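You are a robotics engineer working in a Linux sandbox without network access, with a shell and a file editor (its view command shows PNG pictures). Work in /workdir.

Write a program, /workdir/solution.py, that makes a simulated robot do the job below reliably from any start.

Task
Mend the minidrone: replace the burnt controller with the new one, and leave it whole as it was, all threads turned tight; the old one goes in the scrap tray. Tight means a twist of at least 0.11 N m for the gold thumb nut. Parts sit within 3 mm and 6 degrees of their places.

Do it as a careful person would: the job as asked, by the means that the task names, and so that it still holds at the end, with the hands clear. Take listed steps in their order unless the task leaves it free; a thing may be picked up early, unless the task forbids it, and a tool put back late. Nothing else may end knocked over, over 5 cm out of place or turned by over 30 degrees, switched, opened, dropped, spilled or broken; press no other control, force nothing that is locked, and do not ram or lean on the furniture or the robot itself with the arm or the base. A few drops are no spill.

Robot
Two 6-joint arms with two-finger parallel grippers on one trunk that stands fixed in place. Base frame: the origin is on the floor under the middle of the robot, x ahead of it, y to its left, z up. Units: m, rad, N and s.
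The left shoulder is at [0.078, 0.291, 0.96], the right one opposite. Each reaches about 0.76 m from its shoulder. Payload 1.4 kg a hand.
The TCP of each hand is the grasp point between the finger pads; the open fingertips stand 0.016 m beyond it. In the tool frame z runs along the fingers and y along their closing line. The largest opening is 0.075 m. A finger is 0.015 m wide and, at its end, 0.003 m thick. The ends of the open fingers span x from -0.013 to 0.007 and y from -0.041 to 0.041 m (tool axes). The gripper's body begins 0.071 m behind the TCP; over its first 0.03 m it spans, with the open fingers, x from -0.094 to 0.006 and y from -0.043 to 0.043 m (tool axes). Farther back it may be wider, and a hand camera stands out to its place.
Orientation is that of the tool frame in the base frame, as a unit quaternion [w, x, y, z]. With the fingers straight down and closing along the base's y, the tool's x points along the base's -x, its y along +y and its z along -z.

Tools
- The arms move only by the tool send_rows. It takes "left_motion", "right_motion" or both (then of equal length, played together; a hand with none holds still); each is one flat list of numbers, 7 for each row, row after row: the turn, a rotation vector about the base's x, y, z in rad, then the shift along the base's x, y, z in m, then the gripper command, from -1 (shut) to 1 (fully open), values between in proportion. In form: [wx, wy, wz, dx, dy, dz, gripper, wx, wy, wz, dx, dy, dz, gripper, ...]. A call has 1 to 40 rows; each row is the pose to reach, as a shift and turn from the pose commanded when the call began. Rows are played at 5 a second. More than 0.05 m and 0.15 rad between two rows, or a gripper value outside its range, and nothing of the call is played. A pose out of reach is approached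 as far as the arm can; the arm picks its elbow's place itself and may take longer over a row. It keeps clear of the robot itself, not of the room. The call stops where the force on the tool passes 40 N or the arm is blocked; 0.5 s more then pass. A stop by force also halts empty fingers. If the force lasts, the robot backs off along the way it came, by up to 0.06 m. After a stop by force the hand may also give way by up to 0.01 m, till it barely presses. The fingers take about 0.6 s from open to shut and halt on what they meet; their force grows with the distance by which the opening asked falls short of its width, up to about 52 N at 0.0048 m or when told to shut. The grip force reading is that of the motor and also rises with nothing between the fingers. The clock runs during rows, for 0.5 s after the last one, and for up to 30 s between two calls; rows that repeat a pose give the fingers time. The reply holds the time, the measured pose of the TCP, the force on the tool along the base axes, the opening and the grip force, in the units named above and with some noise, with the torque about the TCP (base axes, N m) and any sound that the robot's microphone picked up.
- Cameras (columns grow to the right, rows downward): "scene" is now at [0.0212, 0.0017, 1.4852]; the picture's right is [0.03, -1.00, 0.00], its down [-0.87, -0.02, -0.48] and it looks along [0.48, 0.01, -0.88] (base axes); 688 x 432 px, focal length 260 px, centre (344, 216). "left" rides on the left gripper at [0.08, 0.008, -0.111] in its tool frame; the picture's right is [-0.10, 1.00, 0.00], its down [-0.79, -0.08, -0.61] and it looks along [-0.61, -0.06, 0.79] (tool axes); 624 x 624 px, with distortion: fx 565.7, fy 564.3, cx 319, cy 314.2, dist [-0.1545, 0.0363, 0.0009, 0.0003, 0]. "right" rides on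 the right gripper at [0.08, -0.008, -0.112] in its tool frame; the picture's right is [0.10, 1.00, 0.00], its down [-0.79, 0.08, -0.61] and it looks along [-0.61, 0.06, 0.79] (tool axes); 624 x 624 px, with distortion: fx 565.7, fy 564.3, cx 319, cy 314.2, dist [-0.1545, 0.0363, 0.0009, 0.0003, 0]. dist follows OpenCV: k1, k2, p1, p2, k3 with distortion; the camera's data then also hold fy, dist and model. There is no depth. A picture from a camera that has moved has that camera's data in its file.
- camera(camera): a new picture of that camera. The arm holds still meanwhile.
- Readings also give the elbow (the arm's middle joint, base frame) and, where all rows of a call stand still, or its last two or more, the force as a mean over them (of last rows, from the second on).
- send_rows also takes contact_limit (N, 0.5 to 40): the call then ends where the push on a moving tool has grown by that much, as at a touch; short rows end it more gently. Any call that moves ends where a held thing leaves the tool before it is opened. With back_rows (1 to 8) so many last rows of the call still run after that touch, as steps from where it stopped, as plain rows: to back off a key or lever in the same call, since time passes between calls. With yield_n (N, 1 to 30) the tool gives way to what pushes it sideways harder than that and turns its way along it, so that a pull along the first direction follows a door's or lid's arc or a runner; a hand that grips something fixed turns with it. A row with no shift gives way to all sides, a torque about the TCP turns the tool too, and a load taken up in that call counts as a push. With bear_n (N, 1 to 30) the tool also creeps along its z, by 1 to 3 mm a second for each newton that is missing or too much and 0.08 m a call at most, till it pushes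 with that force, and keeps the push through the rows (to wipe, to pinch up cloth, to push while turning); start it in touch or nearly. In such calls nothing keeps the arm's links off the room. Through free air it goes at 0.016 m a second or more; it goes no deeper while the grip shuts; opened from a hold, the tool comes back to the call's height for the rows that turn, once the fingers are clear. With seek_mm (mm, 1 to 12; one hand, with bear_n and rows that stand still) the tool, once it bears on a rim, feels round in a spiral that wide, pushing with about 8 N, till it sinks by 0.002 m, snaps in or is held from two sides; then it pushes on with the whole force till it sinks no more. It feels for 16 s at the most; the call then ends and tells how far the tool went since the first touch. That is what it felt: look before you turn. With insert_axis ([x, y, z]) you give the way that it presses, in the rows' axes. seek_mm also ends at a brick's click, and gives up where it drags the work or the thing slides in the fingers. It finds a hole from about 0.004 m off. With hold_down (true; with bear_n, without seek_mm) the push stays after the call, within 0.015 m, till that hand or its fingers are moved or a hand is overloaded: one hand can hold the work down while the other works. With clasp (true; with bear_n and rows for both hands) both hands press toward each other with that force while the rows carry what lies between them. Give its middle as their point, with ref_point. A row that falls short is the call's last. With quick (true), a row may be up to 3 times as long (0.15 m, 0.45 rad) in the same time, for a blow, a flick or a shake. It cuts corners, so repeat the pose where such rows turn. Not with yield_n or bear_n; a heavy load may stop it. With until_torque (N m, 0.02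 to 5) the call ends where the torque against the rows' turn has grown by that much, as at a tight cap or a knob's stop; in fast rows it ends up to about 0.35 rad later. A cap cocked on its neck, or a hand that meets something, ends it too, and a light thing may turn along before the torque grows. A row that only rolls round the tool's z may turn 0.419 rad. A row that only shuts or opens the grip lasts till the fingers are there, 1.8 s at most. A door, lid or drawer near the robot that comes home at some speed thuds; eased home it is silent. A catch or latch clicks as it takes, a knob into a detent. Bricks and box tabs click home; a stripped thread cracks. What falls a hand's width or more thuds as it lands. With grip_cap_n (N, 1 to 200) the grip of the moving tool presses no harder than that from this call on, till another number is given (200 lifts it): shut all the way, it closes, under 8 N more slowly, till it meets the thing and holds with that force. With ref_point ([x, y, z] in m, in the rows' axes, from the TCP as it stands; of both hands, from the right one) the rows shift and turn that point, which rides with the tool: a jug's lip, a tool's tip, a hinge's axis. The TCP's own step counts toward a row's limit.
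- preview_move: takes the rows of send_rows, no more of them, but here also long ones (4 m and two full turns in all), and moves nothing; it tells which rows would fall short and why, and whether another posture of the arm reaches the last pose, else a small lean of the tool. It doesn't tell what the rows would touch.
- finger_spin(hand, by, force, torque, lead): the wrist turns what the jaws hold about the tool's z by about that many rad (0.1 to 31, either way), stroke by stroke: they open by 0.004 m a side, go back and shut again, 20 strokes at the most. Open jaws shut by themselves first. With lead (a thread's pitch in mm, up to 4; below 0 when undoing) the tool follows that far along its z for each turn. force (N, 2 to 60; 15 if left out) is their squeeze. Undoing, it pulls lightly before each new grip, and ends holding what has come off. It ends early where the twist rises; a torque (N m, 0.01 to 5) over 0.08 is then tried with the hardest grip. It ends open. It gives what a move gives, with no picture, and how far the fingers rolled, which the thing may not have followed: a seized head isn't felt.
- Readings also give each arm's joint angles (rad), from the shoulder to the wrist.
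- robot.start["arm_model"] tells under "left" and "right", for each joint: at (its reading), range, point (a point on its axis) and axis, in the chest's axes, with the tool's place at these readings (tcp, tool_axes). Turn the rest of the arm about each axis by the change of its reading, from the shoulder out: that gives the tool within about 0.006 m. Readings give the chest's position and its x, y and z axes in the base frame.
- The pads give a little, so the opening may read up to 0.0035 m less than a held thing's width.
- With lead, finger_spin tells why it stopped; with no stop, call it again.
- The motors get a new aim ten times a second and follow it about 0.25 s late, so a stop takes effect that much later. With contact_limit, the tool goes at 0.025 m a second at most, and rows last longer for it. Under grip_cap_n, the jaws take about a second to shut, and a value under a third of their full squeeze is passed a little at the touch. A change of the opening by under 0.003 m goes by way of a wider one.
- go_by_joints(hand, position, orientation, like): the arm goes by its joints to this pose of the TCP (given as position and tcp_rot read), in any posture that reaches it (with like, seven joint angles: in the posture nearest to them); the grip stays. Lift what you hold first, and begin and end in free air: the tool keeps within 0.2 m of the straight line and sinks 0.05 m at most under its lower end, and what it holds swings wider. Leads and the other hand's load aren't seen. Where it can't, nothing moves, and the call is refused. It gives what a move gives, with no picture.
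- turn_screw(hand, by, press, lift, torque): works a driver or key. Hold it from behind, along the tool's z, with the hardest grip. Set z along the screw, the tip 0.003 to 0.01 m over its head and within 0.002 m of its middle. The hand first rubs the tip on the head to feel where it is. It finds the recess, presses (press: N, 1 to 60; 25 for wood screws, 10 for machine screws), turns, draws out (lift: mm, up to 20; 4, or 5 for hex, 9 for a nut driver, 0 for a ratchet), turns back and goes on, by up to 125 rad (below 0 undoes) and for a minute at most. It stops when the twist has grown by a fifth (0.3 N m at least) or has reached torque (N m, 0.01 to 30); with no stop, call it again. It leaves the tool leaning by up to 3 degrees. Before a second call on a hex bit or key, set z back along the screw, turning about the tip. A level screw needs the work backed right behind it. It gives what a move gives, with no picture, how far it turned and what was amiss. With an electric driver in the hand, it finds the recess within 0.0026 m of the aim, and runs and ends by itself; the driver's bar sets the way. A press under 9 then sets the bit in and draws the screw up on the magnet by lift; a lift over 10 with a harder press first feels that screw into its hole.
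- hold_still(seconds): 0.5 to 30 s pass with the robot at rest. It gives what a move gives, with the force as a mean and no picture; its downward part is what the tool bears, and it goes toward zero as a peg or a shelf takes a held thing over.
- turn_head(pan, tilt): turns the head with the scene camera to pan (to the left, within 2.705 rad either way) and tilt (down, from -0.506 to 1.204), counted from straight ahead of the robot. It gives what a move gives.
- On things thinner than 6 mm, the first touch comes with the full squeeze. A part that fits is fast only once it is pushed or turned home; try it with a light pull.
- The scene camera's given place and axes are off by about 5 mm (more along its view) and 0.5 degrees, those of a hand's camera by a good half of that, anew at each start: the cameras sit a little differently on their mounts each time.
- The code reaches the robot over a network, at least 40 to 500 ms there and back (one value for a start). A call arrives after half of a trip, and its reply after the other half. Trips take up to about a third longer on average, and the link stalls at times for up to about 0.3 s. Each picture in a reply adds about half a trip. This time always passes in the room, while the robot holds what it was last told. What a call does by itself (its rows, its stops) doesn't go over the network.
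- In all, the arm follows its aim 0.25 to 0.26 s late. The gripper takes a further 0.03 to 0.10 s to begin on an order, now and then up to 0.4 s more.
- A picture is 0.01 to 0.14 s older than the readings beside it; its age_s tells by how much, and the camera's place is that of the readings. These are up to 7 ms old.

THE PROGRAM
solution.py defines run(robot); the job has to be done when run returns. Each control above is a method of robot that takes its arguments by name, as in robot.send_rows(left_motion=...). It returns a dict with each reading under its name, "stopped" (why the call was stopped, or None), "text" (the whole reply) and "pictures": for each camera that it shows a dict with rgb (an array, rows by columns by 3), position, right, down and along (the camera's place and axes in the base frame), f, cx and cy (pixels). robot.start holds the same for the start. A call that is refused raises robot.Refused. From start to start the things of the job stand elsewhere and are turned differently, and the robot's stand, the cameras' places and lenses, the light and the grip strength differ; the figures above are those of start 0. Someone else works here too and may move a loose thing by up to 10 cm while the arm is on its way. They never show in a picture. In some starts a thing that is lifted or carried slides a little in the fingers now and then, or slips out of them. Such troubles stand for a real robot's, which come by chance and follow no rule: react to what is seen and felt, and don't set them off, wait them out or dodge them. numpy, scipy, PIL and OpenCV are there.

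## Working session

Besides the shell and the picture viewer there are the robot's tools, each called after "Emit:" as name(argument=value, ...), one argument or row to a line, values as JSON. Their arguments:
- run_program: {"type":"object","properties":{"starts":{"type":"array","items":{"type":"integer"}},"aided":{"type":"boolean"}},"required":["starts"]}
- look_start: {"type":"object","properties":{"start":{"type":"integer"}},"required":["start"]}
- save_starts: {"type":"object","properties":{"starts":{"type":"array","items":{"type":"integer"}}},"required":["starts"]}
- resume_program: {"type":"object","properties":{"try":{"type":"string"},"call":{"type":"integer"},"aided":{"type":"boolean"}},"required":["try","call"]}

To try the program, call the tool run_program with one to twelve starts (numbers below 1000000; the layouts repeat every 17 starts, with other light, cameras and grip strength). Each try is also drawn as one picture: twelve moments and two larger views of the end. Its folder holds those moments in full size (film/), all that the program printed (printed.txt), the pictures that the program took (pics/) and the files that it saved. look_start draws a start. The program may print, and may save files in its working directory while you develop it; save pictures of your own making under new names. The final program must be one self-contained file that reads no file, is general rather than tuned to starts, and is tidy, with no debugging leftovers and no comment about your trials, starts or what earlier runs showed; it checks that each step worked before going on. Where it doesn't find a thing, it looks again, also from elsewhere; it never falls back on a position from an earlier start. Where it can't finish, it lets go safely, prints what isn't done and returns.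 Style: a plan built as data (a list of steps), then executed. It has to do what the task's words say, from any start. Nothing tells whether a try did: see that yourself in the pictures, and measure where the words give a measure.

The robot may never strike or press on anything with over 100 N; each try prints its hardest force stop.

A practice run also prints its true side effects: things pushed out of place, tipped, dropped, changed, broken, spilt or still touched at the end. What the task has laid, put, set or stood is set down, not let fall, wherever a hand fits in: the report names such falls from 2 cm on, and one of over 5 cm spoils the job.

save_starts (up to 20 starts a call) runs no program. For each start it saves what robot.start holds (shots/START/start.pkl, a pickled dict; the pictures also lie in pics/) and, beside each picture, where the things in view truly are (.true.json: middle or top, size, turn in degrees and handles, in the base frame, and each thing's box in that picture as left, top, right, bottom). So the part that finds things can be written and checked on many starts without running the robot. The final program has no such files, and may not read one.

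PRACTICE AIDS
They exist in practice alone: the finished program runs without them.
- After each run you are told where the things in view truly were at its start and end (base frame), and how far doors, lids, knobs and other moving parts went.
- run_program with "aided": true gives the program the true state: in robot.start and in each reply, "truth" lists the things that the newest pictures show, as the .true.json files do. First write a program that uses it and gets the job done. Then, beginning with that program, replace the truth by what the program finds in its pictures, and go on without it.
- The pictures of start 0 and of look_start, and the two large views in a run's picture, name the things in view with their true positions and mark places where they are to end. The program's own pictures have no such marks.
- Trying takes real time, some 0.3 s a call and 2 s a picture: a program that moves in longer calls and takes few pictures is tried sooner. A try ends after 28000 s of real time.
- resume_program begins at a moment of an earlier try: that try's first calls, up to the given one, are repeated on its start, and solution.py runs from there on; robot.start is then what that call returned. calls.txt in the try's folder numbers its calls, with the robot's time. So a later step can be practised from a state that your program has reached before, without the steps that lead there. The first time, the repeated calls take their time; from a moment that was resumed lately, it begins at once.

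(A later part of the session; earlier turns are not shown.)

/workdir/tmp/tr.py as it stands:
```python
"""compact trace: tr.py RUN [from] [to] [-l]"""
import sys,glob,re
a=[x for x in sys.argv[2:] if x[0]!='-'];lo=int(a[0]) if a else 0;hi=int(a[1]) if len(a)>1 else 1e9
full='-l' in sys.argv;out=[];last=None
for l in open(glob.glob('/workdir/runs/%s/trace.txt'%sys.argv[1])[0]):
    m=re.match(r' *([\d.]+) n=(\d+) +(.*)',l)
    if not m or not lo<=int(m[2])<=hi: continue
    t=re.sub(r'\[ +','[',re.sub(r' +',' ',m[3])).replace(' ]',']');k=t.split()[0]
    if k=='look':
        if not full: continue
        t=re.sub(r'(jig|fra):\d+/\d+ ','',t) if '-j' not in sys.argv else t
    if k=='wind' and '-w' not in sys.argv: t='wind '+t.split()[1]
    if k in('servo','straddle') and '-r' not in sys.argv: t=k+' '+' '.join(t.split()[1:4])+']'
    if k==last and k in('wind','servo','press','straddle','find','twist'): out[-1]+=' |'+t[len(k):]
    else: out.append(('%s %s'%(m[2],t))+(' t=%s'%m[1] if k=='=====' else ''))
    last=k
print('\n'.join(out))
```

```bash
cd /workdir; for s in 0 2 6 12 8; do echo "#### $s"; n=$(grep -m1 TROUBLE runs/028_start$s/trace.txt | sed 's/.*n=\([0-9]*\) .*/\1/'); python3 tmp/tr.py 028_start$s $((n-14)) $((n+3)) -l | cut -c1-230 | head -24; done
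```

```text
#### 0
160 look jig bur:10/17 fli:13/13 can:77/108 jump [-0.3 -0.2 -0.3]
160 straddle [-1.3 0.2 0.5]
161 gap 0.015
163 look jig bur:9/17 fli:15/15 can:72/106 jump [0.2 -0. -0.4]
163 set down canopy [-112. -168.] -1.56 room 8.0
165 press 9.6 10.9 | 4.6 10.4 | -0.4 10.2
171 weak look 60 [[38.7774 124.]]
171 weak look 90 [[38.7774 124.]]
171 TROUBLE the canopy is not where it was look:923 < set_down:1223 < set_aside:1360
171 truth [('canopy', [106.0, 168.0, 24.0], 0.0, 15)]
173 ===== read_arrow flight board t=444.1
#### 2
254 find flight board False 0.78 -0.0
254 way round [26. -0. -26. 0.]
254 look flight board fli:145/186 jump [0.1 -0.4 -0.9]
254 route flight board right [0. 0. 35.] 0.01 0.01
256 look flight board fli:163/186 jump [0.1 -0.1 0.3]
258 look flight board fli:162/186 jump [-0.3 0. 0.6]
258 servo [1.2 -2.2 6.4]
260 look flight board fli:155/186 jump [0. -0. -0.4]
260 servo [0.2 0.1 1.2]
264 look flight board fli:166/186 jump [-0.1 0. 0.4]
264 straddle [0.7 0.2 1.4]
265 gap 0.039
266 TROUBLE a pose is out of reach angles:562 < line:607 < travel:618 < go:1109 < offer:1400 < fit:1411
266 truth [('purple', [109.0, -159.0, 11.0], -180.0, 1)]
267 TROUBLE a pose is out of reach angles:562 < line:607 < move:611 < recover:1457
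267 truth [('purple', [110.0, -159.0, 12.0], -180.0, 1)]
267 TROUBLE a pose is out of reach angles:562 < line:607 < travel:618 < go:1109 < offer:1400 < fit:1411
267 truth [('purple', [110.0, -159.0, 12.0], -180.0, 1)]
268 TROUBLE a pose is out of reach angles:562 < line:607 < move:611 < recover:1457
268 truth [('purple', [110.0, -159.0, 12.0], -180.0, 1)]
268 TROUBLE a pose is out of reach angles:562 < line:607 < travel:618 < go:1109 < offer:1400 < fit:1411
268 truth [('purple', [110.0, -159.0, 12.0], -180.0, 1)]
269 TROUBLE a pose is out of reach angles:562 < line:607 < move:611 < recover:1457
269 truth [('purple', [110.0, -159.0, 12.0], -180.0, 1)]
#### 6
154 look jig bur:17/28 fli:99/163 jump [-0.1 0.6 0.]
154 straddle [-0.9 -1.1 -0.8]
155 gap 0.039
157 look jig bur:46/69 fli:104/168 jump [0.3 -1.1 -1.7]
157 set down flight board [88. 120.] -0.0 room 16.0
159 press 13.2 11.5 | 8.2 6.4 | 3.2 3.0 | -1.8 -1.3 | -6.8 -1.7 | -11.8 -2.4
168 weak look 60 [[77.6984 186.]]
168 weak look 90 [[77.6984 186.]]
168 TROUBLE the flight board is not where it was look:923 < set_down:1223 < set_aside:1360
168 truth [('purple', [-88.0, -120.0, 4.0], -90.0, 0)]
170 ===== scrap burnt controller t=392.4
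#### 12
200 press 21.5 22.1 | 16.5 15.2 | 11.5 12.2 | 6.5 7.0 | 1.5 1.4 | -3.5 -0.4
207 look jig new:64/111 jump [-0.2 -0.7 0.1]
207 offered [0.3 0.2 0.2]
210 look jig new:56/138 jump [0.4 0.1 -1.2]
210 seated [0.4 -0. 0.3 -0.5 -2.7 1.9] 0.407
210 ===== fit flight board t=424.8
212 find flight board False 0.88 0.01
212 way round [58. 0. -58. 0.]
212 look flight board fli:163/186 jump [0.4 -0.3 -1.1]
212 route flight board right [0. -0. 35.] 0.0 1.57
214 weak look 60 [[74.7793 186.]]
214 weak look 90 [[74.7793 186.]]
214 TROUBLE the flight board is not where it was look:923 < straddle:1132 < pick:1160 < fetch:1182 < fit:1409
214 truth [('purple', [-82.0, -126.0, 4.0], -90.0, 0)]
#### 8
4 ===== make_room new controller t=7.8
4 ===== make_room canopy t=7.8
4 ===== make_room flight board t=7.8
4 ===== unscrew first nut t=7.8
4 stroke left [0.26 -2.35 1.25]
6 find jig False 0.74 0.02
6 look jig bur:16/25 fli:46/57 can:42/94 fir:67/70 sec:55/70 jump [8.2 -1.8 -7.]
8 look jig bur:4/6 fli:19/19 can:43/68 fir:62/70 sec:11/30 jump [-8.1 -3.9 0.5]
10 look jig bur:13/20 fli:52/54 can:46/77 fir:54/70 sec:33/45 jump [-1.6 -0.7 0.1]
10 servo [-1.4 0.6 -0.5]
14 look jig bur:17/27 fli:50/58 can:49/77 fir:54/70 sec:15/23 jump [-0.7 -0.9 -0.]
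14 straddle [-1.5 -1. -0.1]
15 STOPPED stopped in row 7 (left hand): the held thing left the tool; the commanded pose is now the measured one
15 TROUBLE the arm stopped: stopped in row 7 (left hand): the held thing left the tool; the commanded pose is now the measured one play:585 < wind:1248 < unscrew:1346
15 truth [('gold t', [0.0, 41.0, 64.0], -90.0, 0), ('gold t', [0.0, -43.0, 64.0], -87.0, 0)]
17 stroke left [0.26 -2.35 1.25]
18 REALIGN [-1. -38. 60. -50. 7. 74.]
```

```bash
cd /workdir; ls; wc -l src/*.py; cat src/a_geometry.py src/b_vision.py
```

```text
__pycache__
build.sh
old
pics
runs
shots
solution.py
src
start0
tmp
    85 src/a_geometry.py
   217 src/b_vision.py
    60 src/base0.py
   115 src/c_models.py
   261 src/d_arm.py
   163 src/e_bench.py
   664 src/f_job.py
   112 src/vis0.py
    19 src/x1.py
    26 src/x10.py
    30 src/x2.py
    63 src/x3.py
    15 src/x4.py
    15 src/x4b.py
    63 src/x5.py
    67 src/x6.py
    19 src/x7.py
    15 src/x7b.py
    20 src/x8.py
     7 src/x9.py
    43 src/x_common.py
    91 src/z_dev.py
  2170 total
from collections import namedtuple

import cv2
import numpy as np
from scipy.ndimage import maximum_filter1d
from scipy.spatial import ConvexHull
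from scipy.spatial.transform import Rotation


# ------------------------------------------------------------------ geometry

def rot(vector):
    return cv2.Rodrigues(np.asarray(vector, float))[0]


def rotvec(matrix):
    return Rotation.from_matrix(matrix).as_rotvec()


def pose(turn=np.eye(3), place=(0, 0, 0)):
    T = np.eye(4)
    T[:3, :3], T[:3, 3] = turn, place
    return T


def shift(x=0.0, y=0.0, z=0.0):
    return pose(place=(x, y, z))


def spin(yaw):
    return pose(rot([0, 0, yaw]))


def twist(x):
    """The pose given by three shifts and a rotation vector."""
    return pose(rot(x[3:]), x[:3])


def inv(T):
    return pose(T[:3, :3].T, -T[:3, :3].T @ T[:3, 3])


def apply(T, points):
    return np.asarray(points) @ T[:3, :3].T + T[:3, 3]


def difference(A, B):
    """Shift and turn, in the outer axes, that take pose B to pose A."""
    return np.r_[A[:3, 3] - B[:3, 3], rotvec(A[:3, :3] @ B[:3, :3].T)]


def moved(T, step):
    return pose(rot(step[3:]) @ T[:3, :3], T[:3, 3] + step[:3])


def wrap(angle):
    return (angle + np.pi) % (2 * np.pi) - np.pi


def yaw_of(T):
    return np.arctan2(T[1, 0] - T[0, 1], T[0, 0] + T[1, 1])


def lean_of(T):
    return np.arccos(np.clip(T[2, 2], -1, 1))


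def level(T, z):
    """The pose stood upright at height z."""
    return shift(T[0, 3], T[1, 3], z) @ spin(yaw_of(T))


def circle(radius, centre=(0, 0), corners=24):
    angles = np.arange(corners) * 2 * np.pi / corners
    return np.c_[np.cos(angles), np.sin(angles)] * radius + centre


def box(half_x, half_y, rounding=0.0, centre=(0, 0)):
    points = []
    for quarter, (sx, sy) in enumerate([(1, 1), (-1, 1), (-1, -1), (1, -1)]):
        for part in np.linspace(0, 1, 4) if rounding else [0]:
            angle = (quarter + part) * np.pi / 2
            points.append([sx * (half_x - rounding) + rounding * np.cos(angle),
                           sy * (half_y - rounding) + rounding * np.sin(angle)])
    return np.array(points) + centre


# -------------------------------------------------------------------- vision

# Weights of red, green and blue that are higher inside a surface than around it.
PINK, WOOD, GOLD = (.5, -1, .5), (.6, .4, -.5), (.5, .5, -1)
GREEN, PURPLE, RED = (-.5, 1, -.5), (.2, -1, .8), (1, -.5, -.5)
LIGHT, DARK, BRASS, BORE = (.4, .4, .2), (-.4, -.4, -.2), (1, .4, -1.2), (-.2, -.9, 0)
ANY = (0, 0, 0)                                              # any change of colour counts


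class View:
    """A picture with its lens."""

    def __init__(self, picture):
        self.rgb = np.asarray(picture['rgb'], np.float32)
        self.smooth = cv2.GaussianBlur(self.rgb, (0, 0), 0.7)
        self.size = np.array(self.rgb.shape[1::-1])
        self.focal = np.array([picture['f'], picture.get('fy', picture['f'])])
        self.centre = np.array([picture['cx'], picture['cy']])
        self.dist = np.array(picture.get('dist', np.zeros(5)), float)
        axes = np.array([picture['right'], picture['down'], picture['along']]).T
        self.given = pose(rot(rotvec(axes)), picture['position'])

    def pixels(self, points):
        depth = np.maximum(points[..., 2], 1e-3)
        x, y = points[..., 0] / depth, points[..., 1] / depth
        r = np.minimum(x * x + y * y, 1.2)
        k1, k2, p1, p2, k3 = self.dist
        gain = 1 + r * (k1 + r * (k2 + r * k3))
        return np.stack([x * gain + 2 * p1 * x * y + p2 * (r + 2 * x * x),
                         y * gain + p1 * (r + 2 * y * y) + 2 * p2 * x * y], -1) * self.focal + self.centre

    def rays(self, pixels):
        matrix = np.array([[self.focal[0], 0, self.centre[0]], [0, self.focal[1], self.centre[1]], [0, 0, 1]])
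        flat = cv2.undistortPoints(np.array(pixels, float).reshape(-1, 1, 2), matrix, self.dist)[:, 0]
        return np.c_[flat, np.ones(len(flat))]

    def shows(self, points):
        uv = self.pixels(points)
        return (points[:, 2] > 0.02) & (uv > 4).all(1) & (uv < self.size - 5).all(1)

    def colours(self, uv):
        uv = uv.astype(np.float32)
        return cv2.remap(self.smooth, uv[..., 0], uv[..., 1], cv2.INTER_CUBIC, borderMode=cv2.BORDER_REPLICATE)

    def top_view(self, eye, screens, places, height):
        """The colours at a grid of places on a level plane, and which of them the camera sees."""
        points = apply(inv(eye), np.c_[places.reshape(-1, 2), np.full(places.size // 2, height)])
        seen = self.shows(points)
        for planes in screens:
            seen[seen] = ~hidden(points[seen], planes)
        return self.colours(self.pixels(points).reshape(places.shape)).clip(0, 255), seen.reshape(places.shape[:2])

    def normals(self, C, points, tangents):
        """Where edge points appear, and the outward direction of their edge there."""
        uv = self.pixels(apply(C, points))
        along = self.pixels(apply(C, points + tangents * 1e-4)) - uv
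        along /= np.linalg.norm(along, axis=1)[:, None] + 1e-12
        return uv, np.c_[-along[:, 1], along[:, 0]]

    def edges(self, uv, normals, tints, reach):
        """Offset and trust of the best edge across each point."""
        steps = np.arange(-reach - 1, reach + 1.01, 0.5)
        line = self.colours(uv[:, None] + steps[None, :, None] * normals[:, None])
        drop, steps = line[:, :-2] - line[:, 2:], steps[1:-1]
        slope = np.where(tints.any(1)[:, None], np.einsum('nsc,nc->ns', drop, tints), .7 * np.linalg.norm(drop, axis=2))
        rows, last = np.arange(len(uv)), len(steps) - 2
        peak = np.clip((slope * np.exp(-.5 * (steps / reach) ** 2)).argmax(1), 1, last)
        for _ in range(2):
            here = slope[rows, peak]
            peak = np.clip(peak + (slope[rows, peak + 1] > here) - (slope[rows, peak - 1] > here), 1, last)
        before, here, after = (slope[rows, peak + i] for i in (-1, 0, 1))
        found = (here >= before) & (here >= after)
        offset = steps[peak] + found * .25 * (before - after) / np.minimum(before - 2 * here + after, -1e-6)
        return offset, np.clip((here * found - 2) / 8, 0, 1)


class Prism:
    """A convex upright piece of a model. With a tint, its outline is looked for; if solid, it hides others."""

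    def __init__(self, outline, bottom, top, tint=None, solid=True, spacing=0.003):
        self.corners, self.bottom, self.top = np.array(outline, float), bottom, top
        self.tint, self.solid, self.spacing = tint, solid and top > bottom, spacing
        sides = np.roll(self.corners, -1, 0) - self.corners
        lengths = np.linalg.norm(sides, axis=1)
        self.along = sides / lengths[:, None]
        self.outward = np.c_[self.along[:, 1], -self.along[:, 0]]
        self.offsets = (self.outward * self.corners).sum(1)
        counts = np.maximum(1, np.round(lengths / spacing).astype(int))
        self.side = np.repeat(np.arange(len(sides)), counts)
        parts = np.concatenate([(np.arange(n) + .5) / n for n in counts])
        self.points = self.corners[self.side] + sides[self.side] * parts[:, None]
        self.planes = np.r_[np.c_[self.outward, 0 * lengths, -self.offsets], [[0, 0, 1, -top], [0, 0, -1, bottom]]]

    def outline(self, eye):
        """Points and tangents of the silhouette seen from above."""
        facing = self.outward @ eye[:2] > self.offsets
        heights = np.where(facing[self.side], self.bottom, self.top)
        points, tangents = [np.c_[self.points, heights]], [np.c_[self.along[self.side], 0 * heights]]
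        heights = np.arange(self.bottom + self.spacing / 2, self.top - self.spacing / 2, self.spacing / 1.5)
        for i in np.nonzero(facing != np.roll(facing, 1))[0]:
            points.append(np.c_[np.tile(self.corners[i], (len(heights), 1)), heights])
            tangents.append(np.tile([0, 0, -1. if facing[i] else 1.], (len(heights), 1)))
        return np.concatenate(points), np.concatenate(tangents)


def hidden(points, planes):
    """Which points lie in or behind a convex body, all in the camera's frame."""
    slope = points @ planes[:, :3].T
    with np.errstate(divide='ignore', invalid='ignore'):
        cut = -planes[:, 3] / slope
    enters, leaves = np.where(slope < 0, cut, 0).max(1), np.where(slope > 0, cut, 1).min(1)
    return (enters < leaves) & (enters < 0.995)


def visible_edges(view, models, poses, screens):
    """For each model at its pose, the points, tangents and tints of the edges that nothing hides."""
    solids = [(piece, piece.planes @ inv(C)) for model, C in zip(models, poses) for piece in model if piece.solid]
    solids += [(None, planes) for planes in screens]
    lines = [(i, piece, *piece.outline(inv(C)[:3, 3]))
             for i, (model, C) in enumerate(zip(models, poses)) for piece in model if piece.tint]
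    line = np.concatenate([np.full(len(points), n) for n, (_, _, points, _) in enumerate(lines)])
    points, tangents = (np.concatenate([entry[k] for entry in lines]) for k in (2, 3))
    seen = np.concatenate([apply(poses[i], points) for i, _, points, _ in lines])
    keep = np.nonzero(view.shows(seen))[0]
    for solid, planes in solids:
        own = np.array([piece is solid for _, piece, _, _ in lines])[line[keep]]
        keep = keep[own | ~hidden(seen[keep], planes)]
    owner = np.array([entry[0] for entry in lines])[line]
    tints = np.array([entry[1].tint for entry in lines], float)[line]
    return [(points[part], tangents[part], tints[part]) for part in (keep[owner[keep] == i] for i in range(len(models)))]


def refine(views, places, edges, spread, reaches):
    """Finds the numbers x that pull outlines onto the edges in the pictures.

    For each outline there is a view, and places(x) and edges(poses) give its pose in the camera's frame and
    its visible edges. Spread is how large each number may be. Gives x, and for each outline how many of its
    points lie on an edge and how many are in view."""
    spread = np.array(spread, float)
    free = np.nonzero(spread)[0]
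    x, prior = np.zeros(len(spread)), np.diag(spread[free] ** -2)
    for reach in reaches:
        poses, matches = places(x), []
        for view, C, (points, tangents, tints) in zip(views, poses, edges(poses)):
            uv, normals = view.normals(C, points, tangents)
            offset, trust = view.edges(uv, normals, tints, reach) if len(points) else (np.zeros(0), np.zeros(0))
            matches.append((view, points, uv + offset[:, None] * normals, normals, trust))
        for _ in range(3):
            tried = np.array([places(x)] + [places(x + 1e-5 * nudge) for nudge in np.eye(len(x))[free]])
            normal, pull, counts = prior.copy(), prior @ x[free], []
            for i, (view, points, aims, normals, trust) in enumerate(matches):
                seen = points @ tried[:, i, :3, :3].transpose(0, 2, 1) + tried[:, i, None, :3, 3]
                misses = ((view.pixels(seen) - aims) * normals).sum(-1)
                miss, slopes = misses[0], (misses[1:] - misses[0]) / 1e-5
                weight = trust / (1 + (3 * miss / reach) ** 2) ** 2
                normal += (slopes * weight) @ slopes.T
                pull += slopes @ (weight * miss)
                counts.append((trust[np.abs(miss) < 1].sum(), len(miss)))
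            x[free] -= np.linalg.solve(normal, pull)
    return x, np.array(counts)


def slide(view, poses, edges, span, turns=(0,), scales=(1,)):
    """Shifts, turns and scales outlines together over the picture. Gives the best move in the camera's frame."""
    points = np.concatenate([apply(C, edge[0]) for C, edge in zip(poses, edges)])
    tangents = np.concatenate([edge[1] @ C[:3, :3].T for C, edge in zip(poses, edges)])
    tints = np.concatenate([edge[2] for edge in edges])
    if not len(points):
        return np.eye(4)
    uv, normals = view.normals(np.eye(4), points, tangents)
    small = cv2.GaussianBlur(cv2.resize(view.rgb, None, fx=.25, fy=.25, interpolation=cv2.INTER_AREA), (0, 0), 0.8)
    half = int(span) // 4
    rim = half + 40
    slopes = np.pad(np.dstack([np.gradient(small, axis=1), np.gradient(small, axis=0)]), ((rim, rim), (rim, rim), (0, 0)))
    middle, best = uv.mean(0), (-np.inf,)
    weights = -np.c_[tints * normals[:, :1], tints * normals[:, 1:]].astype(np.float32)
    for turn in turns:
        for scale in scales:
            cells = np.round(((uv - middle) @ rot([0, 0, turn])[:2, :2].T * scale + middle - 1.5) / 4).astype(int) + rim
            score = sum(np.clip(slopes[v - half:v + half + 1, u - half:u + half + 1] @ weight, -3, 8)
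                        for (u, v), weight in zip(cells, weights))
            row, column = np.unravel_index(score.argmax(), score.shape)
            best = max(best, (score.max(), turn, scale, 4. * (column - half), 4. * (row - half)))
    _, turn, scale, *offset = best
    old, new = (ray / np.linalg.norm(ray) for ray in view.rays([middle, middle + offset]))
    depth = np.linalg.norm(points.mean(0))
    return pose(rot(np.cross(old, new)) @ rot(old * turn)) @ pose(place=old * depth * (1 / scale - 1))


def grid(centre, radius, cell):
    steps = np.arange(-int(radius / cell), int(radius / cell) + 1) * cell
    return np.stack(np.meshgrid(centre[0] + steps, centre[1] + steps, indexing='ij'), -1)


def patches(view, eye, screens, kind, centre, radius):
    """The places on the bench where something has the colour and size of this kind, the likeliest first."""
    cell = kind.patch / 5
    places = grid(centre, radius + 2 * kind.patch, cell)
    colours, seen = view.top_view(eye, screens, places, BENCH + kind.height)
    if not seen.any():
        return []
    saturation = cv2.cvtColor(colours, cv2.COLOR_RGB2HSV)[..., 1]
    grey = np.median(colours[seen & (saturation <= np.median(saturation[seen]))], 0) + 1
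    hue, saturation, value = cv2.split(cv2.cvtColor(colours / grey * grey.mean(), cv2.COLOR_RGB2HSV))
    like = seen * np.exp(-(wrap(np.radians(hue - kind.hue)) / .45) ** 4) * np.clip(3 * saturation * value / (value + 20), 0, 1)
    away = np.linalg.norm(grid((0, 0), 11.5, 1), axis=-1)
    inside, around = (cv2.filter2D(like, -1, mask) / np.maximum(cv2.filter2D(1. * seen, -1, mask), .7 * mask.sum())
                      for mask in (np.clip(6 - away, 0, 1), 1. * (np.abs(away - 9) < 2)))
    score, found = (inside - around) * (np.linalg.norm(places - centre[:2], axis=-1) < radius), []
    while score.max() > .15 and len(found) < 4:
        best = np.unravel_index(score.argmax(), score.shape)
        near = np.linalg.norm(places - places[best], axis=-1) < 2 * kind.patch
        found.append(shift(*places[near & (score > .85 * score[best])].mean(0), BENCH))
        score[near] = 0
    return found
```

```bash
cd /workdir; cat src/c_models.py src/d_arm.py
```

```text
# -------------------------------------------------------------------- models
# The drone's frame has its origin on the bench under its middle, and y toward its tail.
# Each loose part has its origin in the middle of its underside.

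BENCH = 0.78
STUD_Y = 0.042
PINS = [(x, y) for x in (-.01525, .01525) for y in (-.01525, .01525)]


def mark(outline, height, tint):
    return Prism(outline, height, height, tint)


def jig_model():
    return [Prism(box(.08366, .08366), .0008, .0082, WOOD, spacing=.006),
            Prism(box(.08366, .08366), .0083, .0083, WOOD, spacing=.006)]


def frame_model():
    model = [Prism(box(.015, .0617, .005), .0227, .0265, DARK), Prism(box(.023, .0235), .0227, .0265)]
    model += [Prism(circle(.0015, pin, 6), .027, .049) for pin in PINS]
    for sy in (-1, 1):
        model += [Prism(box(.013, .0044, .002, (0, sy * STUD_Y)), .027, .0505, PINK),
                  Prism(circle(.0025, (0, sy * STUD_Y), 8), .051, .060),
                  Prism(box(.0105, .011, centre=(0, sy * .058)), .026, .046)]
        for sx in (-1, 1):
            motor = np.array([sx, sy]) * .05805
            turn = rot([0, 0, np.arctan2(sy, sx)])[:2, :2]
            model += [Prism(box(.03, .0054, centre=(.05, 0)) @ turn.T, .0227, .0265, DARK),
                      Prism(circle(.0125, motor, 12), .009, .026),
                      Prism(circle(.0102, motor, 12), .020, .038),
                      Prism(circle(.0105, motor), .03845, .04045, PINK),
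                      Prism(circle(.0025, motor, 6), .040, .052)]
    return model


def nut_model():
    return [Prism(circle(.0099), .0073, .019, BRASS), mark(circle(.0099), .0191, ANY),
            mark(circle(.00277, corners=12), .0191, BORE)]


def canopy_model():
    return [Prism(box(.018, .054, .007), 0, .002, ANY),
            Prism(box(.014, .013), .0051, .0053, PINK),
            Prism(box(.014, .013), .002, .005),
            Prism(box(.008, .008), .004, .020),
            *(mark(circle(.0028, (0, y), 12), .0021, ANY) for y in (-STUD_Y, STUD_Y))]


def eyelets():
    return [mark(circle(radius, pin, 12), .009, tint) for pin in PINS for radius, tint in ((.00345, GOLD), (.00216, DARK))]


def board_model():
    return [Prism(box(.02, .02, .0035), 0, .0085, PURPLE), *eyelets(),
            mark([(0, -.012), (.0091, -.0008), (-.0091, -.0008)], .0086, LIGHT),
            mark(box(.00355, .006, centre=(0, .0052)), .0086, LIGHT)]


def controller_model():
    return [Prism(box(.0215, .0215, .0038), 0, .0085, GREEN), *eyelets(),
            Prism(box(.011, .003, centre=(0, .0255)), .001, .007)]


def tray_model():
    return [Prism(box(.065, .05, .006), .001, .027, RED, solid=False, spacing=.005)]


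# size: half its extent; hue, patch, height: the coloured patch that gives it away, its half width and its height;
# period: the turn after which it looks the same. A part is gripped across its x, where it has the given width, with
# the fingertips `low` above its underside; it is clear of its pins or studs once lifted by `rise`.
# A square part has a token that tells which way round it lies: a tint, points that have it and points that lack it.
Kind = namedtuple('Kind', 'model size hue patch height period width low rise token', defaults=(0,) * 9)
ARROW = (LIGHT, [(x, -.0025, .0086) for x in (-.0055, .0055)], [(x, .0025, .0086) for x in (-.0055, .0055)])
CAPACITOR_BAND = (GOLD, [(-.0053, y, .007) for y in (.0245, .026, .0275)],
                  [(x, y, .007) for x in (-.0087, -.0019) for y in (.0245, .0275)])
FRAME = Kind(frame_model())
JIG = Kind(jig_model(), (.084, .084), 325, .014, .060, np.pi)
TRAY = Kind(tray_model(), (.065, .05), 2, .055, .02, np.pi)
NUT = Kind(nut_model(), (.01, .01), 44, .01, .014, 0, .019, .008, .006)
CANOPY = Kind(canopy_model(), (.018, .054), 325, .014, .008, np.pi, .016, .009, .008)
BOARD = Kind(board_model(), (.02, .02), 275, .02, .007, np.pi / 2, .040, .0025, .0135, ARROW)
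CONTROLLER = Kind(controller_model(), (.0215, .029), 145, .0215, .007, np.pi / 2, .043, .002, .0225, CAPACITOR_BAND)

# The outline of a finger as its hand's camera sees it: x, y outward from the pad, z in the tool frame.
FINGER_CORNERS = np.array([[-.04515, .00197, -.028], [-.01809, .00015, .00205], [-.00526, .0001, .016],
                           [.00508, .00012, .016], [.00609, .0025, .016], [.00575, .00305, .015],
                           [.00572, .00552, .001], [.00596, .00761, -.0116], [.00615, .0193, -.04]])
FINGER_EDGES = [(0, 1, 16), (1, 2, 8), (2, 3, 4), (3, 4, 3), (5, 6, 8), (6, 7, 6), (7, 8, 12)]
CAMERA_CHIN = [(.097, y, -.098) for y in (-.03, .03)]           # the lowest edge of the camera's housing
# Sections through a finger: z, least x, greatest y.
FINGER_SECTIONS = [(.016, -.0053, .003), (-.012, -.031, .0077), (-.07, -.08, .032)]


def finger_outline(gap):
    points, tangents = [], []
    for side in (1, -1):
        corners = (FINGER_CORNERS + [0, gap / 2, 0]) * [1, side, 1]
        for a, b, count in FINGER_EDGES:
            edge = corners[b] - corners[a]
            points.append(corners[a] + (np.arange(count)[:, None] + .5) / count * edge)
            tangents.append(np.tile(edge / np.linalg.norm(edge), (count, 1)))
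    points = np.concatenate(points)
    return points, np.concatenate(tangents), np.tile(ANY, (len(points), 1))


def hand_bodies(gap):
    """Fingers and palm as convex bodies in the tool frame."""
    hulls = [[[x, y, z] for x in (-.1, .012) for y in (-.1, .1) for z in (-.058, -.1)]]
    for side in (1, -1):
        for pair in zip(FINGER_SECTIONS, FINGER_SECTIONS[1:]):
            hulls.append([[x, side * (gap / 2 + y), z] for z, back, out in pair for x in (back, .006) for y in (0, out)])
    return [ConvexHull(hull).equations - [0, 0, 0, .0007] for hull in hulls]


# ---------------------------------------------------------------------- arms

JOINTS = [0, 1, 3, 4, 5, 6]                                  # the third joint of the readings never moves
FRICTION = np.array([7.5, 28, 15, 16, 16, 15]) * 1e-3        # how far each joint trails its command
DOWNWARD = np.array([1, 1, 1, -1, 1, 1])                     # the ways the joints turn on a last approach
OFFSET_SPREAD = np.repeat([.03, .008], (6, 3))
WRIST_STIFFNESS = 8.5                                        # N m for each radian that the last joint trails
WIDE = 0.075
TRAVEL = BENCH + .12                                         # at this height the hand clears the drone
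NEAREST = 0.26                                               # nearer than this the hand meets the robot's stand


class Trouble(Exception):
    """A step did not come off."""


def hand_turn(yaw, tilt):
    """Fingers down and leaning by tilt toward yaw, with the camera behind them."""
    return pose(rot([0, 0, yaw]) @ rot([0, -tilt, 0]) @ np.diag([-1., 1, -1]))


def heading_of(T):
    return np.arctan2(-T[1, 0], -T[0, 0])


def up(T, height):
    return shift(z=height) @ T


def raised(T):
    return up(T, max(0, TRAVEL - T[2, 3]))


class Chain:
    """The kinematics of one arm."""

    def __init__(self, start, side):
        model, chest = start['arm_model'][side], np.array(start['chest position'])
        self.axes = np.array(model['axis'])[JOINTS]
        self.axes /= np.linalg.norm(self.axes, axis=1)[:, None]
        self.points = np.array(model['point'])[JOINTS] + chest
        self.rest = np.array(model['at'])[JOINTS]
        self.range = np.array(model['range'])[JOINTS]
        self.tool = pose(rot(rotvec(np.array(model['tool_axes']).T)), model['tcp'] + chest)

    def forward(self, q):
        """The tool's pose and its Jacobian."""
        T, points, axes = np.eye(4), [], []
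        for axis, point, angle in zip(self.axes, self.points, q - self.rest):
            points.append(apply(T, point))
            axes.append(T[:3, :3] @ axis)
            turn = rot(axis * angle)
            T = T @ pose(turn, point - turn @ point)
        T = T @ self.tool
        return T, np.r_[np.cross(axes, T[:3, 3] - points).T, np.transpose(axes)]

    def pose(self, q):
        return self.forward(q)[0]

    def bearing(self, T):
        return np.arctan2(T[1, 3] - self.points[0, 1], T[0, 3] - self.points[0, 0])

    def roll(self, T):
        """How far the hand is turned from the way the arm points."""
        return wrap(heading_of(T) - self.bearing(T))

    def guess(self, T):
        """Rough joint angles for T, with the elbow up."""
        sense = self.axes[0, 2]
        return np.array([sense * self.bearing(T), .6, 1.3, 1, 1.57, -sense * self.roll(T)])

    def solve(self, T, q):
        """The joint angles near q that give T, or None."""
        q = np.array(q, float)
        for _ in range(20):
            at, J = self.forward(q)
            error = difference(T, at)
            if np.abs(error).max() < 1e-6:
                return q
            step = np.linalg.solve(J.T @ J + 1e-6 * np.eye(6), J.T @ error)
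            q += step * min(1, 0.4 / np.abs(step).max())
            if q[2] < .1:
                break
        return None


class Arm:
    """One arm with its hand camera. Poses are true ones: the joint readings put right by the offsets last seen,
    which are an angle for each joint and a shift of the whole arm."""

    def __init__(self, robot, side):
        self.robot, self.side, self.chain = robot, side, Chain(robot.start, side)
        self.offsets, self.bias = np.zeros(9), np.zeros(6)
        self.take(robot.start)
        self.command, self.aim, self.opening = self.q.copy(), self.q.copy(), self.gap
        view = View(robot.start['pictures'][side])
        self.given_mount = inv(self.chain.pose(self.q)) @ view.given
        self.mount, self.finger_views, self.anchors = self.given_mount, [], []
        self.home = shift(.28, np.sign(self.chain.points[0, 1]) * .4, .98) @ hand_turn(0, 0)

    def take(self, reply):
        """Merges the rounded readings of joints and tool into joint angles."""
        q = np.array(reply[self.side + '_joint angles'])[JOINTS]
        w, *xyz = reply[self.side + '_tcp_rot']
        at, J = self.chain.forward(q)
        error = difference(pose(Rotation.from_quat([*xyz, w]).as_matrix(), reply[self.side + '_position']), at)
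        weight = 1 / np.repeat([7e-5, 6e-4], 3)
        self.q = q + np.linalg.lstsq(np.r_[J * weight[:, None], np.eye(6) / 5e-4],
                                     np.r_[error * weight, np.zeros(6)], rcond=None)[0]
        self.gap = reply[self.side + '_finger_gap']
        return reply

    def pose_at(self, q):
        return shift(*self.offsets[6:]) @ self.chain.pose(q + self.offsets[:6])

    @property
    def pose(self):
        return self.pose_at(self.q)

    @property
    def eye(self):
        return self.pose @ self.mount

    def room(self, q):
        """How far these readings are from the joints' limits."""
        return np.minimum(q - self.chain.range[:, 0], self.chain.range[:, 1] - q).min()

    def readings(self, T, near):
        """The joint readings near the given ones at which the tool is at T, or None."""
        q = self.chain.solve(shift(*-self.offsets[6:]) @ T, near + self.offsets[:6])
        return None if q is None else q - self.offsets[:6]

    def reaches(self, T, bend=.55):
        """Whether the arm works well at T: clear of its stand and its limits, and with its elbow bent."""
        if T[0, 3] < NEAREST or abs(self.chain.roll(T)) > 2.1:
            return False
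        q = self.readings(T, self.chain.guess(T))
        return q is not None and q[2] > bend and self.room(q) > (.09 if self.anchors else .18)

    def angles(self, T, near):
        q = self.readings(T, near)
        if q is None or self.room(q) < .02:
            raise Trouble('a pose is out of reach')
        return q

    def play(self, commands, openings=None, **options):
        """Sends joint commands as rows, with the fingers' opening for each."""
        openings = np.broadcast_to(self.opening if openings is None else openings, len(commands))
        most = (.13, .4) if options.get('quick') else (.045, .14)
        rows, last = [], self.command
        for command, opening in zip(commands, openings):
            step = difference(self.chain.pose(command), self.chain.pose(last))
            count = int(max(np.linalg.norm(step[:3]) / most[0], np.linalg.norm(step[3:]) / most[1])) + 1
            rows += [(last + (command - last) * (i + 1) / count, opening) for i in range(count)]
            last = command
        rows += rows[-1:] * 2 * ('quick' in options)
        for first in range(0, len(rows), 40):
            batch, origin = rows[first:first + 40], self.chain.pose(self.command)
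            motion = [float(number) for command, opening in batch for number in
                      (*np.roll(difference(self.chain.pose(command), origin), 3), np.clip(2 * opening / WIDE - 1, -1, 1))]
            reply = self.take(self.robot.send_rows(**{self.side + '_motion': motion}, **options))
            self.command, self.opening = batch[-1]
            trace_play(self)
            if reply['stopped']:
                self.command, self.aim = self.q.copy(), self.q.copy()
                raise Trouble('the arm stopped: %s' % reply['stopped'])
        return reply

    def ahead(self, path):
        """Commands that run ahead of a path of joint angles by what friction takes."""
        lead, last, commands = np.clip(self.command - self.bias - self.aim, -FRICTION, FRICTION), self.aim, []
        for q in path:
            lead = np.clip(lead + 8 * (q - last), -FRICTION, FRICTION)
            commands.append(q + lead + self.bias)
            last = q
        self.aim = last
        return commands

    def line(self, T, pace, start=None):
        """Joint angles along the straight way to T, slowing toward its end. What is level in the hand stays so."""
        path, chain = [self.aim if start is None else start], self.chain
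        here = self.pose_at(path[0])
        turn = chain.bearing(T) + chain.roll(T) - chain.bearing(here) - chain.roll(here)
        way = difference(pose(rot([0, 0, -turn]) @ T[:3, :3], T[:3, 3]), here)
        length = max(np.linalg.norm(way[:3]), .2 * np.hypot(turn, np.linalg.norm(way[3:])))
        for part in np.linspace(0, 1, int(1.5 * length / pace) + 3)[1:] if length > 1e-4 else []:
            part = part * part * (3 - 2 * part)
            path.append(self.angles(moved(moved(here, way * part), np.eye(6)[5] * turn * part), path[-1]))
        return path[1:] or path

    def move(self, T, pace=.004, **options):
        return self.play(self.ahead(self.line(T, pace)), **options)

    def travel(self, T, opening=None):
        """Goes to T over the top of things, taking the offsets seen nearest to there."""
        if self.anchors:
            self.offsets = min(self.anchors[::-1], key=lambda anchor: np.linalg.norm(
                difference(anchor[0], T) * np.repeat([1, .05], 3)))[1]
        path = self.line(raised(self.pose_at(self.aim)), .03)
        rising = len(path)
        for goal, pace in ((raised(T), .04), (T, .025)):
            path += self.line(goal, pace, path[-1])
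        opening = self.opening if opening is None else opening
        self.play(self.ahead(path), [self.opening] * rising + [opening] * (len(path) - rising), quick=True)
        self.realign()

    def realign(self):
        """A free arm that ends far from its aim shows that the robot has changed the command by itself."""
        miss = self.aim - self.q
        if np.abs(miss).max() > .035:
            trace('REALIGN', mm(miss, 0))
            self.command, self.aim = self.command - miss, self.q.copy()

    def rest(self):
        if np.abs(difference(self.pose, self.home)[:3]).max() > .04:
            self.travel(self.home)

    def settle(self, T, opening=None):
        """Comes to rest at T, all joints creeping up to it from the same side."""
        self.aim = self.angles(T, self.aim)
        leads = [-FRICTION - .02] * 3 + [FRICTION - short for short in np.arange(6, -1, -1) * .004] + [FRICTION] * 2 + [0]
        self.play([self.aim + self.bias + DOWNWARD * lead for lead in leads], opening)
        self.realign()
        self.bias += .6 * (self.aim - self.q)

    def lower(self, T):
        """Comes down to T in two moves, of which the second makes up for the first."""
        self.move(up(T, .004))
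        self.move(up(T, .004 + T[2, 3] - self.pose[2, 3]))
        self.relax()

    def relax(self, opening=None, **options):
        """Takes the strain off the joints, so that they stay as they are, and sets the fingers."""
        self.aim = self.q.copy()
        return self.play([self.q + self.bias] * (1 if opening is None else 3), opening, **options)

    def picture(self):
        return View(self.robot.camera(camera=self.side)['pictures'][self.side])

    def screens(self):
        return [planes @ self.mount for planes in hand_bodies(self.gap)]

    def calibrate(self, view):
        """Finds where the camera sits on the hand from the outline of the open fingers."""
        self.finger_views.append(view)
        views, C = self.finger_views, inv(self.given_mount)
        outlines = [finger_outline(WIDE)] * len(views)
        x, counts = refine(views, lambda x: [C @ twist(x)] * len(views), lambda poses: outlines,
                           [.003] * 6, (24, 18, 12, 8, 6, 4, 3, 2, 2))
        self.mount = inv(C @ twist(x))
        return counts[:, 0].sum() / counts[:, 1].sum()

    def anchor(self, T):
        """Takes the least offsets that put the tool where it was seen or felt to be."""
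        for _ in range(5):
            J = np.c_[self.chain.forward(self.q + self.offsets[:6])[1], np.eye(6)[:, :3]]
            wanted = difference(T, self.pose) + J @ self.offsets
            self.offsets = OFFSET_SPREAD * np.linalg.lstsq(J * OFFSET_SPREAD, wanted, rcond=None)[0]
        self.anchors = [old for old in self.anchors if np.abs(difference(old[0], T)).max() > .03] + [(T, self.offsets)]
```

```bash
cd /workdir; cat src/e_bench.py
```

```text
# ------------------------------------------------------ what is on the bench

# How far a thing may be from where it is thought to be, along and about its own axes.
FIXED = (.005, .005, .005, .012, .012, .012)
LYING = (.005, .005, .005, .012, .012, .06)
STANDING = (.005, .005, .005, 0, 0, 0)
SEATED = (.0004, .0004, 0, 0, 0, .004)
THREADED = (0, 0, .001, 0, 0, 0)
HELD = (.001, .001, .001, .02, .02, .02)
UPRIGHT = (.001, .001, .001, 0, 0, 0)
GAUGED = (.001, .001, 0, 0, 0, 0)
LOOSE = (.002, .002, .002, .04, .04, .03)

Fit = namedtuple('Fit', 'seen locals counts')


class Thing:
    """Something of a kind, with a pose on its base: another thing, an arm's tool, or the room (None)."""

    def __init__(self, name, kind, base=None, seat=np.eye(4), play=LYING):
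        self.name, self.kind = name, kind
        self.base, self.seat, self.local, self.play = base, seat, seat, play
        self.met = self.shown = 0
        self.heading = self.berth = self.stroke = None

    @property
    def pose(self):
        return self.local if self.base is None else self.base.pose @ self.local

    @property
    def root(self):
        """The arm that holds it, or the thing on the bench that carries it."""
        return self if self.base is None else self.base.root if isinstance(self.base, Thing) else self.base

    @property
    def share(self):
        return self.met / max(self.shown, 1)

    def hand_to(self, base, play):
        """Keeps its place in the room and takes another base."""
        self.local = self.pose if base is None else inv(base.pose) @ self.pose
        self.base, self.play = base, play


def track(view, things, seen, arm=None, span=20):
    """Fits things to a picture. The first stands on the bench, about at `seen` in the camera's frame; the others
    are on it or in the hand."""
    models, screens = [thing.kind.model for thing in things], arm.screens() if arm else []
    priors = [thing.seat if thing.play is SEATED else thing.local for thing in things]

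    def places(x):
        placed = {arm: inv(arm.mount)} if arm else {}
        for thing, prior, step in zip(things, priors, x.reshape(-1, 6)):
            placed[thing] = (seen if thing is things[0] else placed[thing.base] @ prior) @ twist(step)
        return [placed[thing] for thing in things]

    def edges(poses):
        return visible_edges(view, models, poses, screens)

    if span:
        poses, wide = places(np.zeros(6 * len(things))), span > 30
        on_bench = [pair for thing, *pair in zip(things, poses, edges(poses)) if thing.root is things[0]]
        seen = slide(view, *zip(*on_bench), span, np.arange(-2, 3) * .04 if wide else (0,),
                     (.93, 1, 1.07) if wide else (1,)) @ seen
        if things[0].play is not FIXED:
            seen = inv(arm.eye) @ standing(arm.eye, seen)
    x, counts = refine([view] * len(things), places, edges, np.concatenate([thing.play for thing in things]),
                       (4, 3, 2, 2) if not arm else (10, 8, 6, 6, 4, 3, 2, 2) if span > 30 else (10, 6, 4, 3, 2, 2))
    return Fit(places(x)[0], [prior @ twist(step) for prior, step in zip(priors, x.reshape(-1, 6))], counts)


def refit(view, arm, part):
    """Looks for a part that has slid in the fingers. Gives its pose in the tool frame and its share of edges."""
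    def edges(poses):
        return visible_edges(view, [part.kind.model], poses, screens)

    screens, fits = arm.screens(), []
    for pitch in (0, -.15, .15, -.3, .3):
        C = inv(arm.mount) @ shift(z=.012) @ pose(rot([0, pitch, 0])) @ shift(z=-.012) @ part.local
        C = slide(view, [C], edges([C]), 48) @ C
        x, counts = refine([view], lambda x: [C @ twist(x)], edges, LOOSE, (10, 6, 4, 3, 2, 2))
        fits.append((arm.mount @ C @ twist(x), counts[0, 0] / max(counts[0, 1], 30)))
    return max(fits, key=lambda fit: fit[1])


def share_of(things, fit):
    """How much of the outline of things[0] and what it carries lies on edges."""
    met, shown = fit.counts[[thing.root is things[0] for thing in things]].sum(0)
    return met / max(shown, 30)


def recognise(view, things, eye, place, arm=None):
    """The best fit of things[0], with what it carries, near a place and at any yaw."""
    def met(fit):
        return fit.counts[[thing.root is things[0] for thing in things], 0].sum()

    fit = max((track(view, things, inv(eye) @ place @ spin(yaw), arm, 28 if arm else 0)
               for yaw in np.arange(-.01, things[0].kind.period, np.pi / 12)), key=met)
    return max(fit, track(view, things, inv(eye) @ standing(eye, fit.seen), arm, 0), key=met)


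def way_round(view, kind, seen):
    """The quarter turn that puts a square part's token where the picture shows it; None where that is not clear."""
    tint, *spots = kind.token

    def contrast(C):
        with_tint, without = (view.colours(view.pixels(apply(C, points))[None])[0] @ tint for points in spots)
        return (with_tint.mean() - without.mean()) * view.shows(apply(C, spots[1])).all()

    turns = [spin(quarter * np.pi / 2) for quarter in range(4)]
    scores = [max(contrast(seen @ turn @ shift(x)) for x in (-.0008, 0, .0008)) for turn in turns]
    second, best = np.sort(scores)[2:]
    trace('way round', np.round(scores))
    return turns[np.argmax(scores)] if best > max(18, 2 * second) else None


def standing(eye, seen):
    """The pose on the bench of something seen from a camera whose own pose is less sure."""
    P = eye @ seen
    ray = P[:3, 3] - eye[:3, 3]
    return shift(*(P[:3, 3] + ray * (BENCH - P[2, 3]) / ray[2])) @ spin(yaw_of(P))


class BenchMap:
    """Where the bench top is bare, from the head's picture: a grid round the jig, laid along the jig's sides."""

    CELL, RADIUS = .004, .4

    def __init__(self, view, jig, movable):
        self.origin, cells = jig.pose, grid((0, 0), self.RADIUS, self.CELL)
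        self.places = cells @ jig.pose[:2, :2].T + jig.pose[:2, 3]
        colours, plain = view.top_view(view.given, [], self.places, BENCH)
        colours = np.log(cv2.GaussianBlur(colours, (0, 0), .8) + 40)
        steps = cells[:, 0, 0]
        for axis in (0, 1):                                  # a straight edge that runs past the jig is the bench's rim
            slope = maximum_filter1d(np.linalg.norm(np.gradient(colours, axis=axis), axis=-1), 3, axis)
            along = np.percentile(np.compress(np.abs(steps) < .13, slope, 1 - axis), 25, 1 - axis)
            rims = steps[(along > max(.05, 3 * np.median(along))) & (np.abs(steps) > .115)]
            plain &= cells[..., axis] > rims[rims < 0].max(initial=-1) - 1.5 * self.CELL
            plain &= cells[..., axis] < rims[rims > 0].min(initial=1) + 1.5 * self.CELL
        inner = cv2.erode(plain.astype(np.uint8), np.ones((9, 9))) > 0
        colours -= .7 * colours.mean(-1, keepdims=True)      # a shadow changes the brightness alone
        edges = inner & (np.linalg.norm(np.gradient(colours, axis=(0, 1)), axis=(0, 3)) > .045)
        for thing in [jig] + movable:
            edges &= ~self.covered(thing.kind, thing.pose, .028)
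        lines = cv2.connectedComponents(edges.astype(np.uint8))[1]
        edges &= np.bincount(lines.ravel())[lines] > 30
        self.bare = plain & (cv2.morphologyEx(edges.astype(np.uint8), cv2.MORPH_CLOSE, np.ones((9, 9))) == 0)

    def covered(self, kind, P, margin):
        return (np.abs((self.places - P[:2, 3]) @ P[:2, :2]) < np.array(kind.size) + margin).all(-1)

    def clearance(self, free):
        """A function that gives, for sets of points, how far each set is from the nearest cell that is not free."""
        distance = cv2.distanceTransform(np.pad(free, 1).astype(np.uint8), cv2.DIST_L2, 5) * self.CELL

        def least(points):
            local = (np.asarray(points)[..., :2] - self.origin[:2, 3]) @ self.origin[:2, :2]
            cells = np.clip(np.round(local / self.CELL).astype(int) + len(distance) // 2, 0, len(distance) - 1)
            return distance[cells[..., 0], cells[..., 1]].min(-1)
        return least
```

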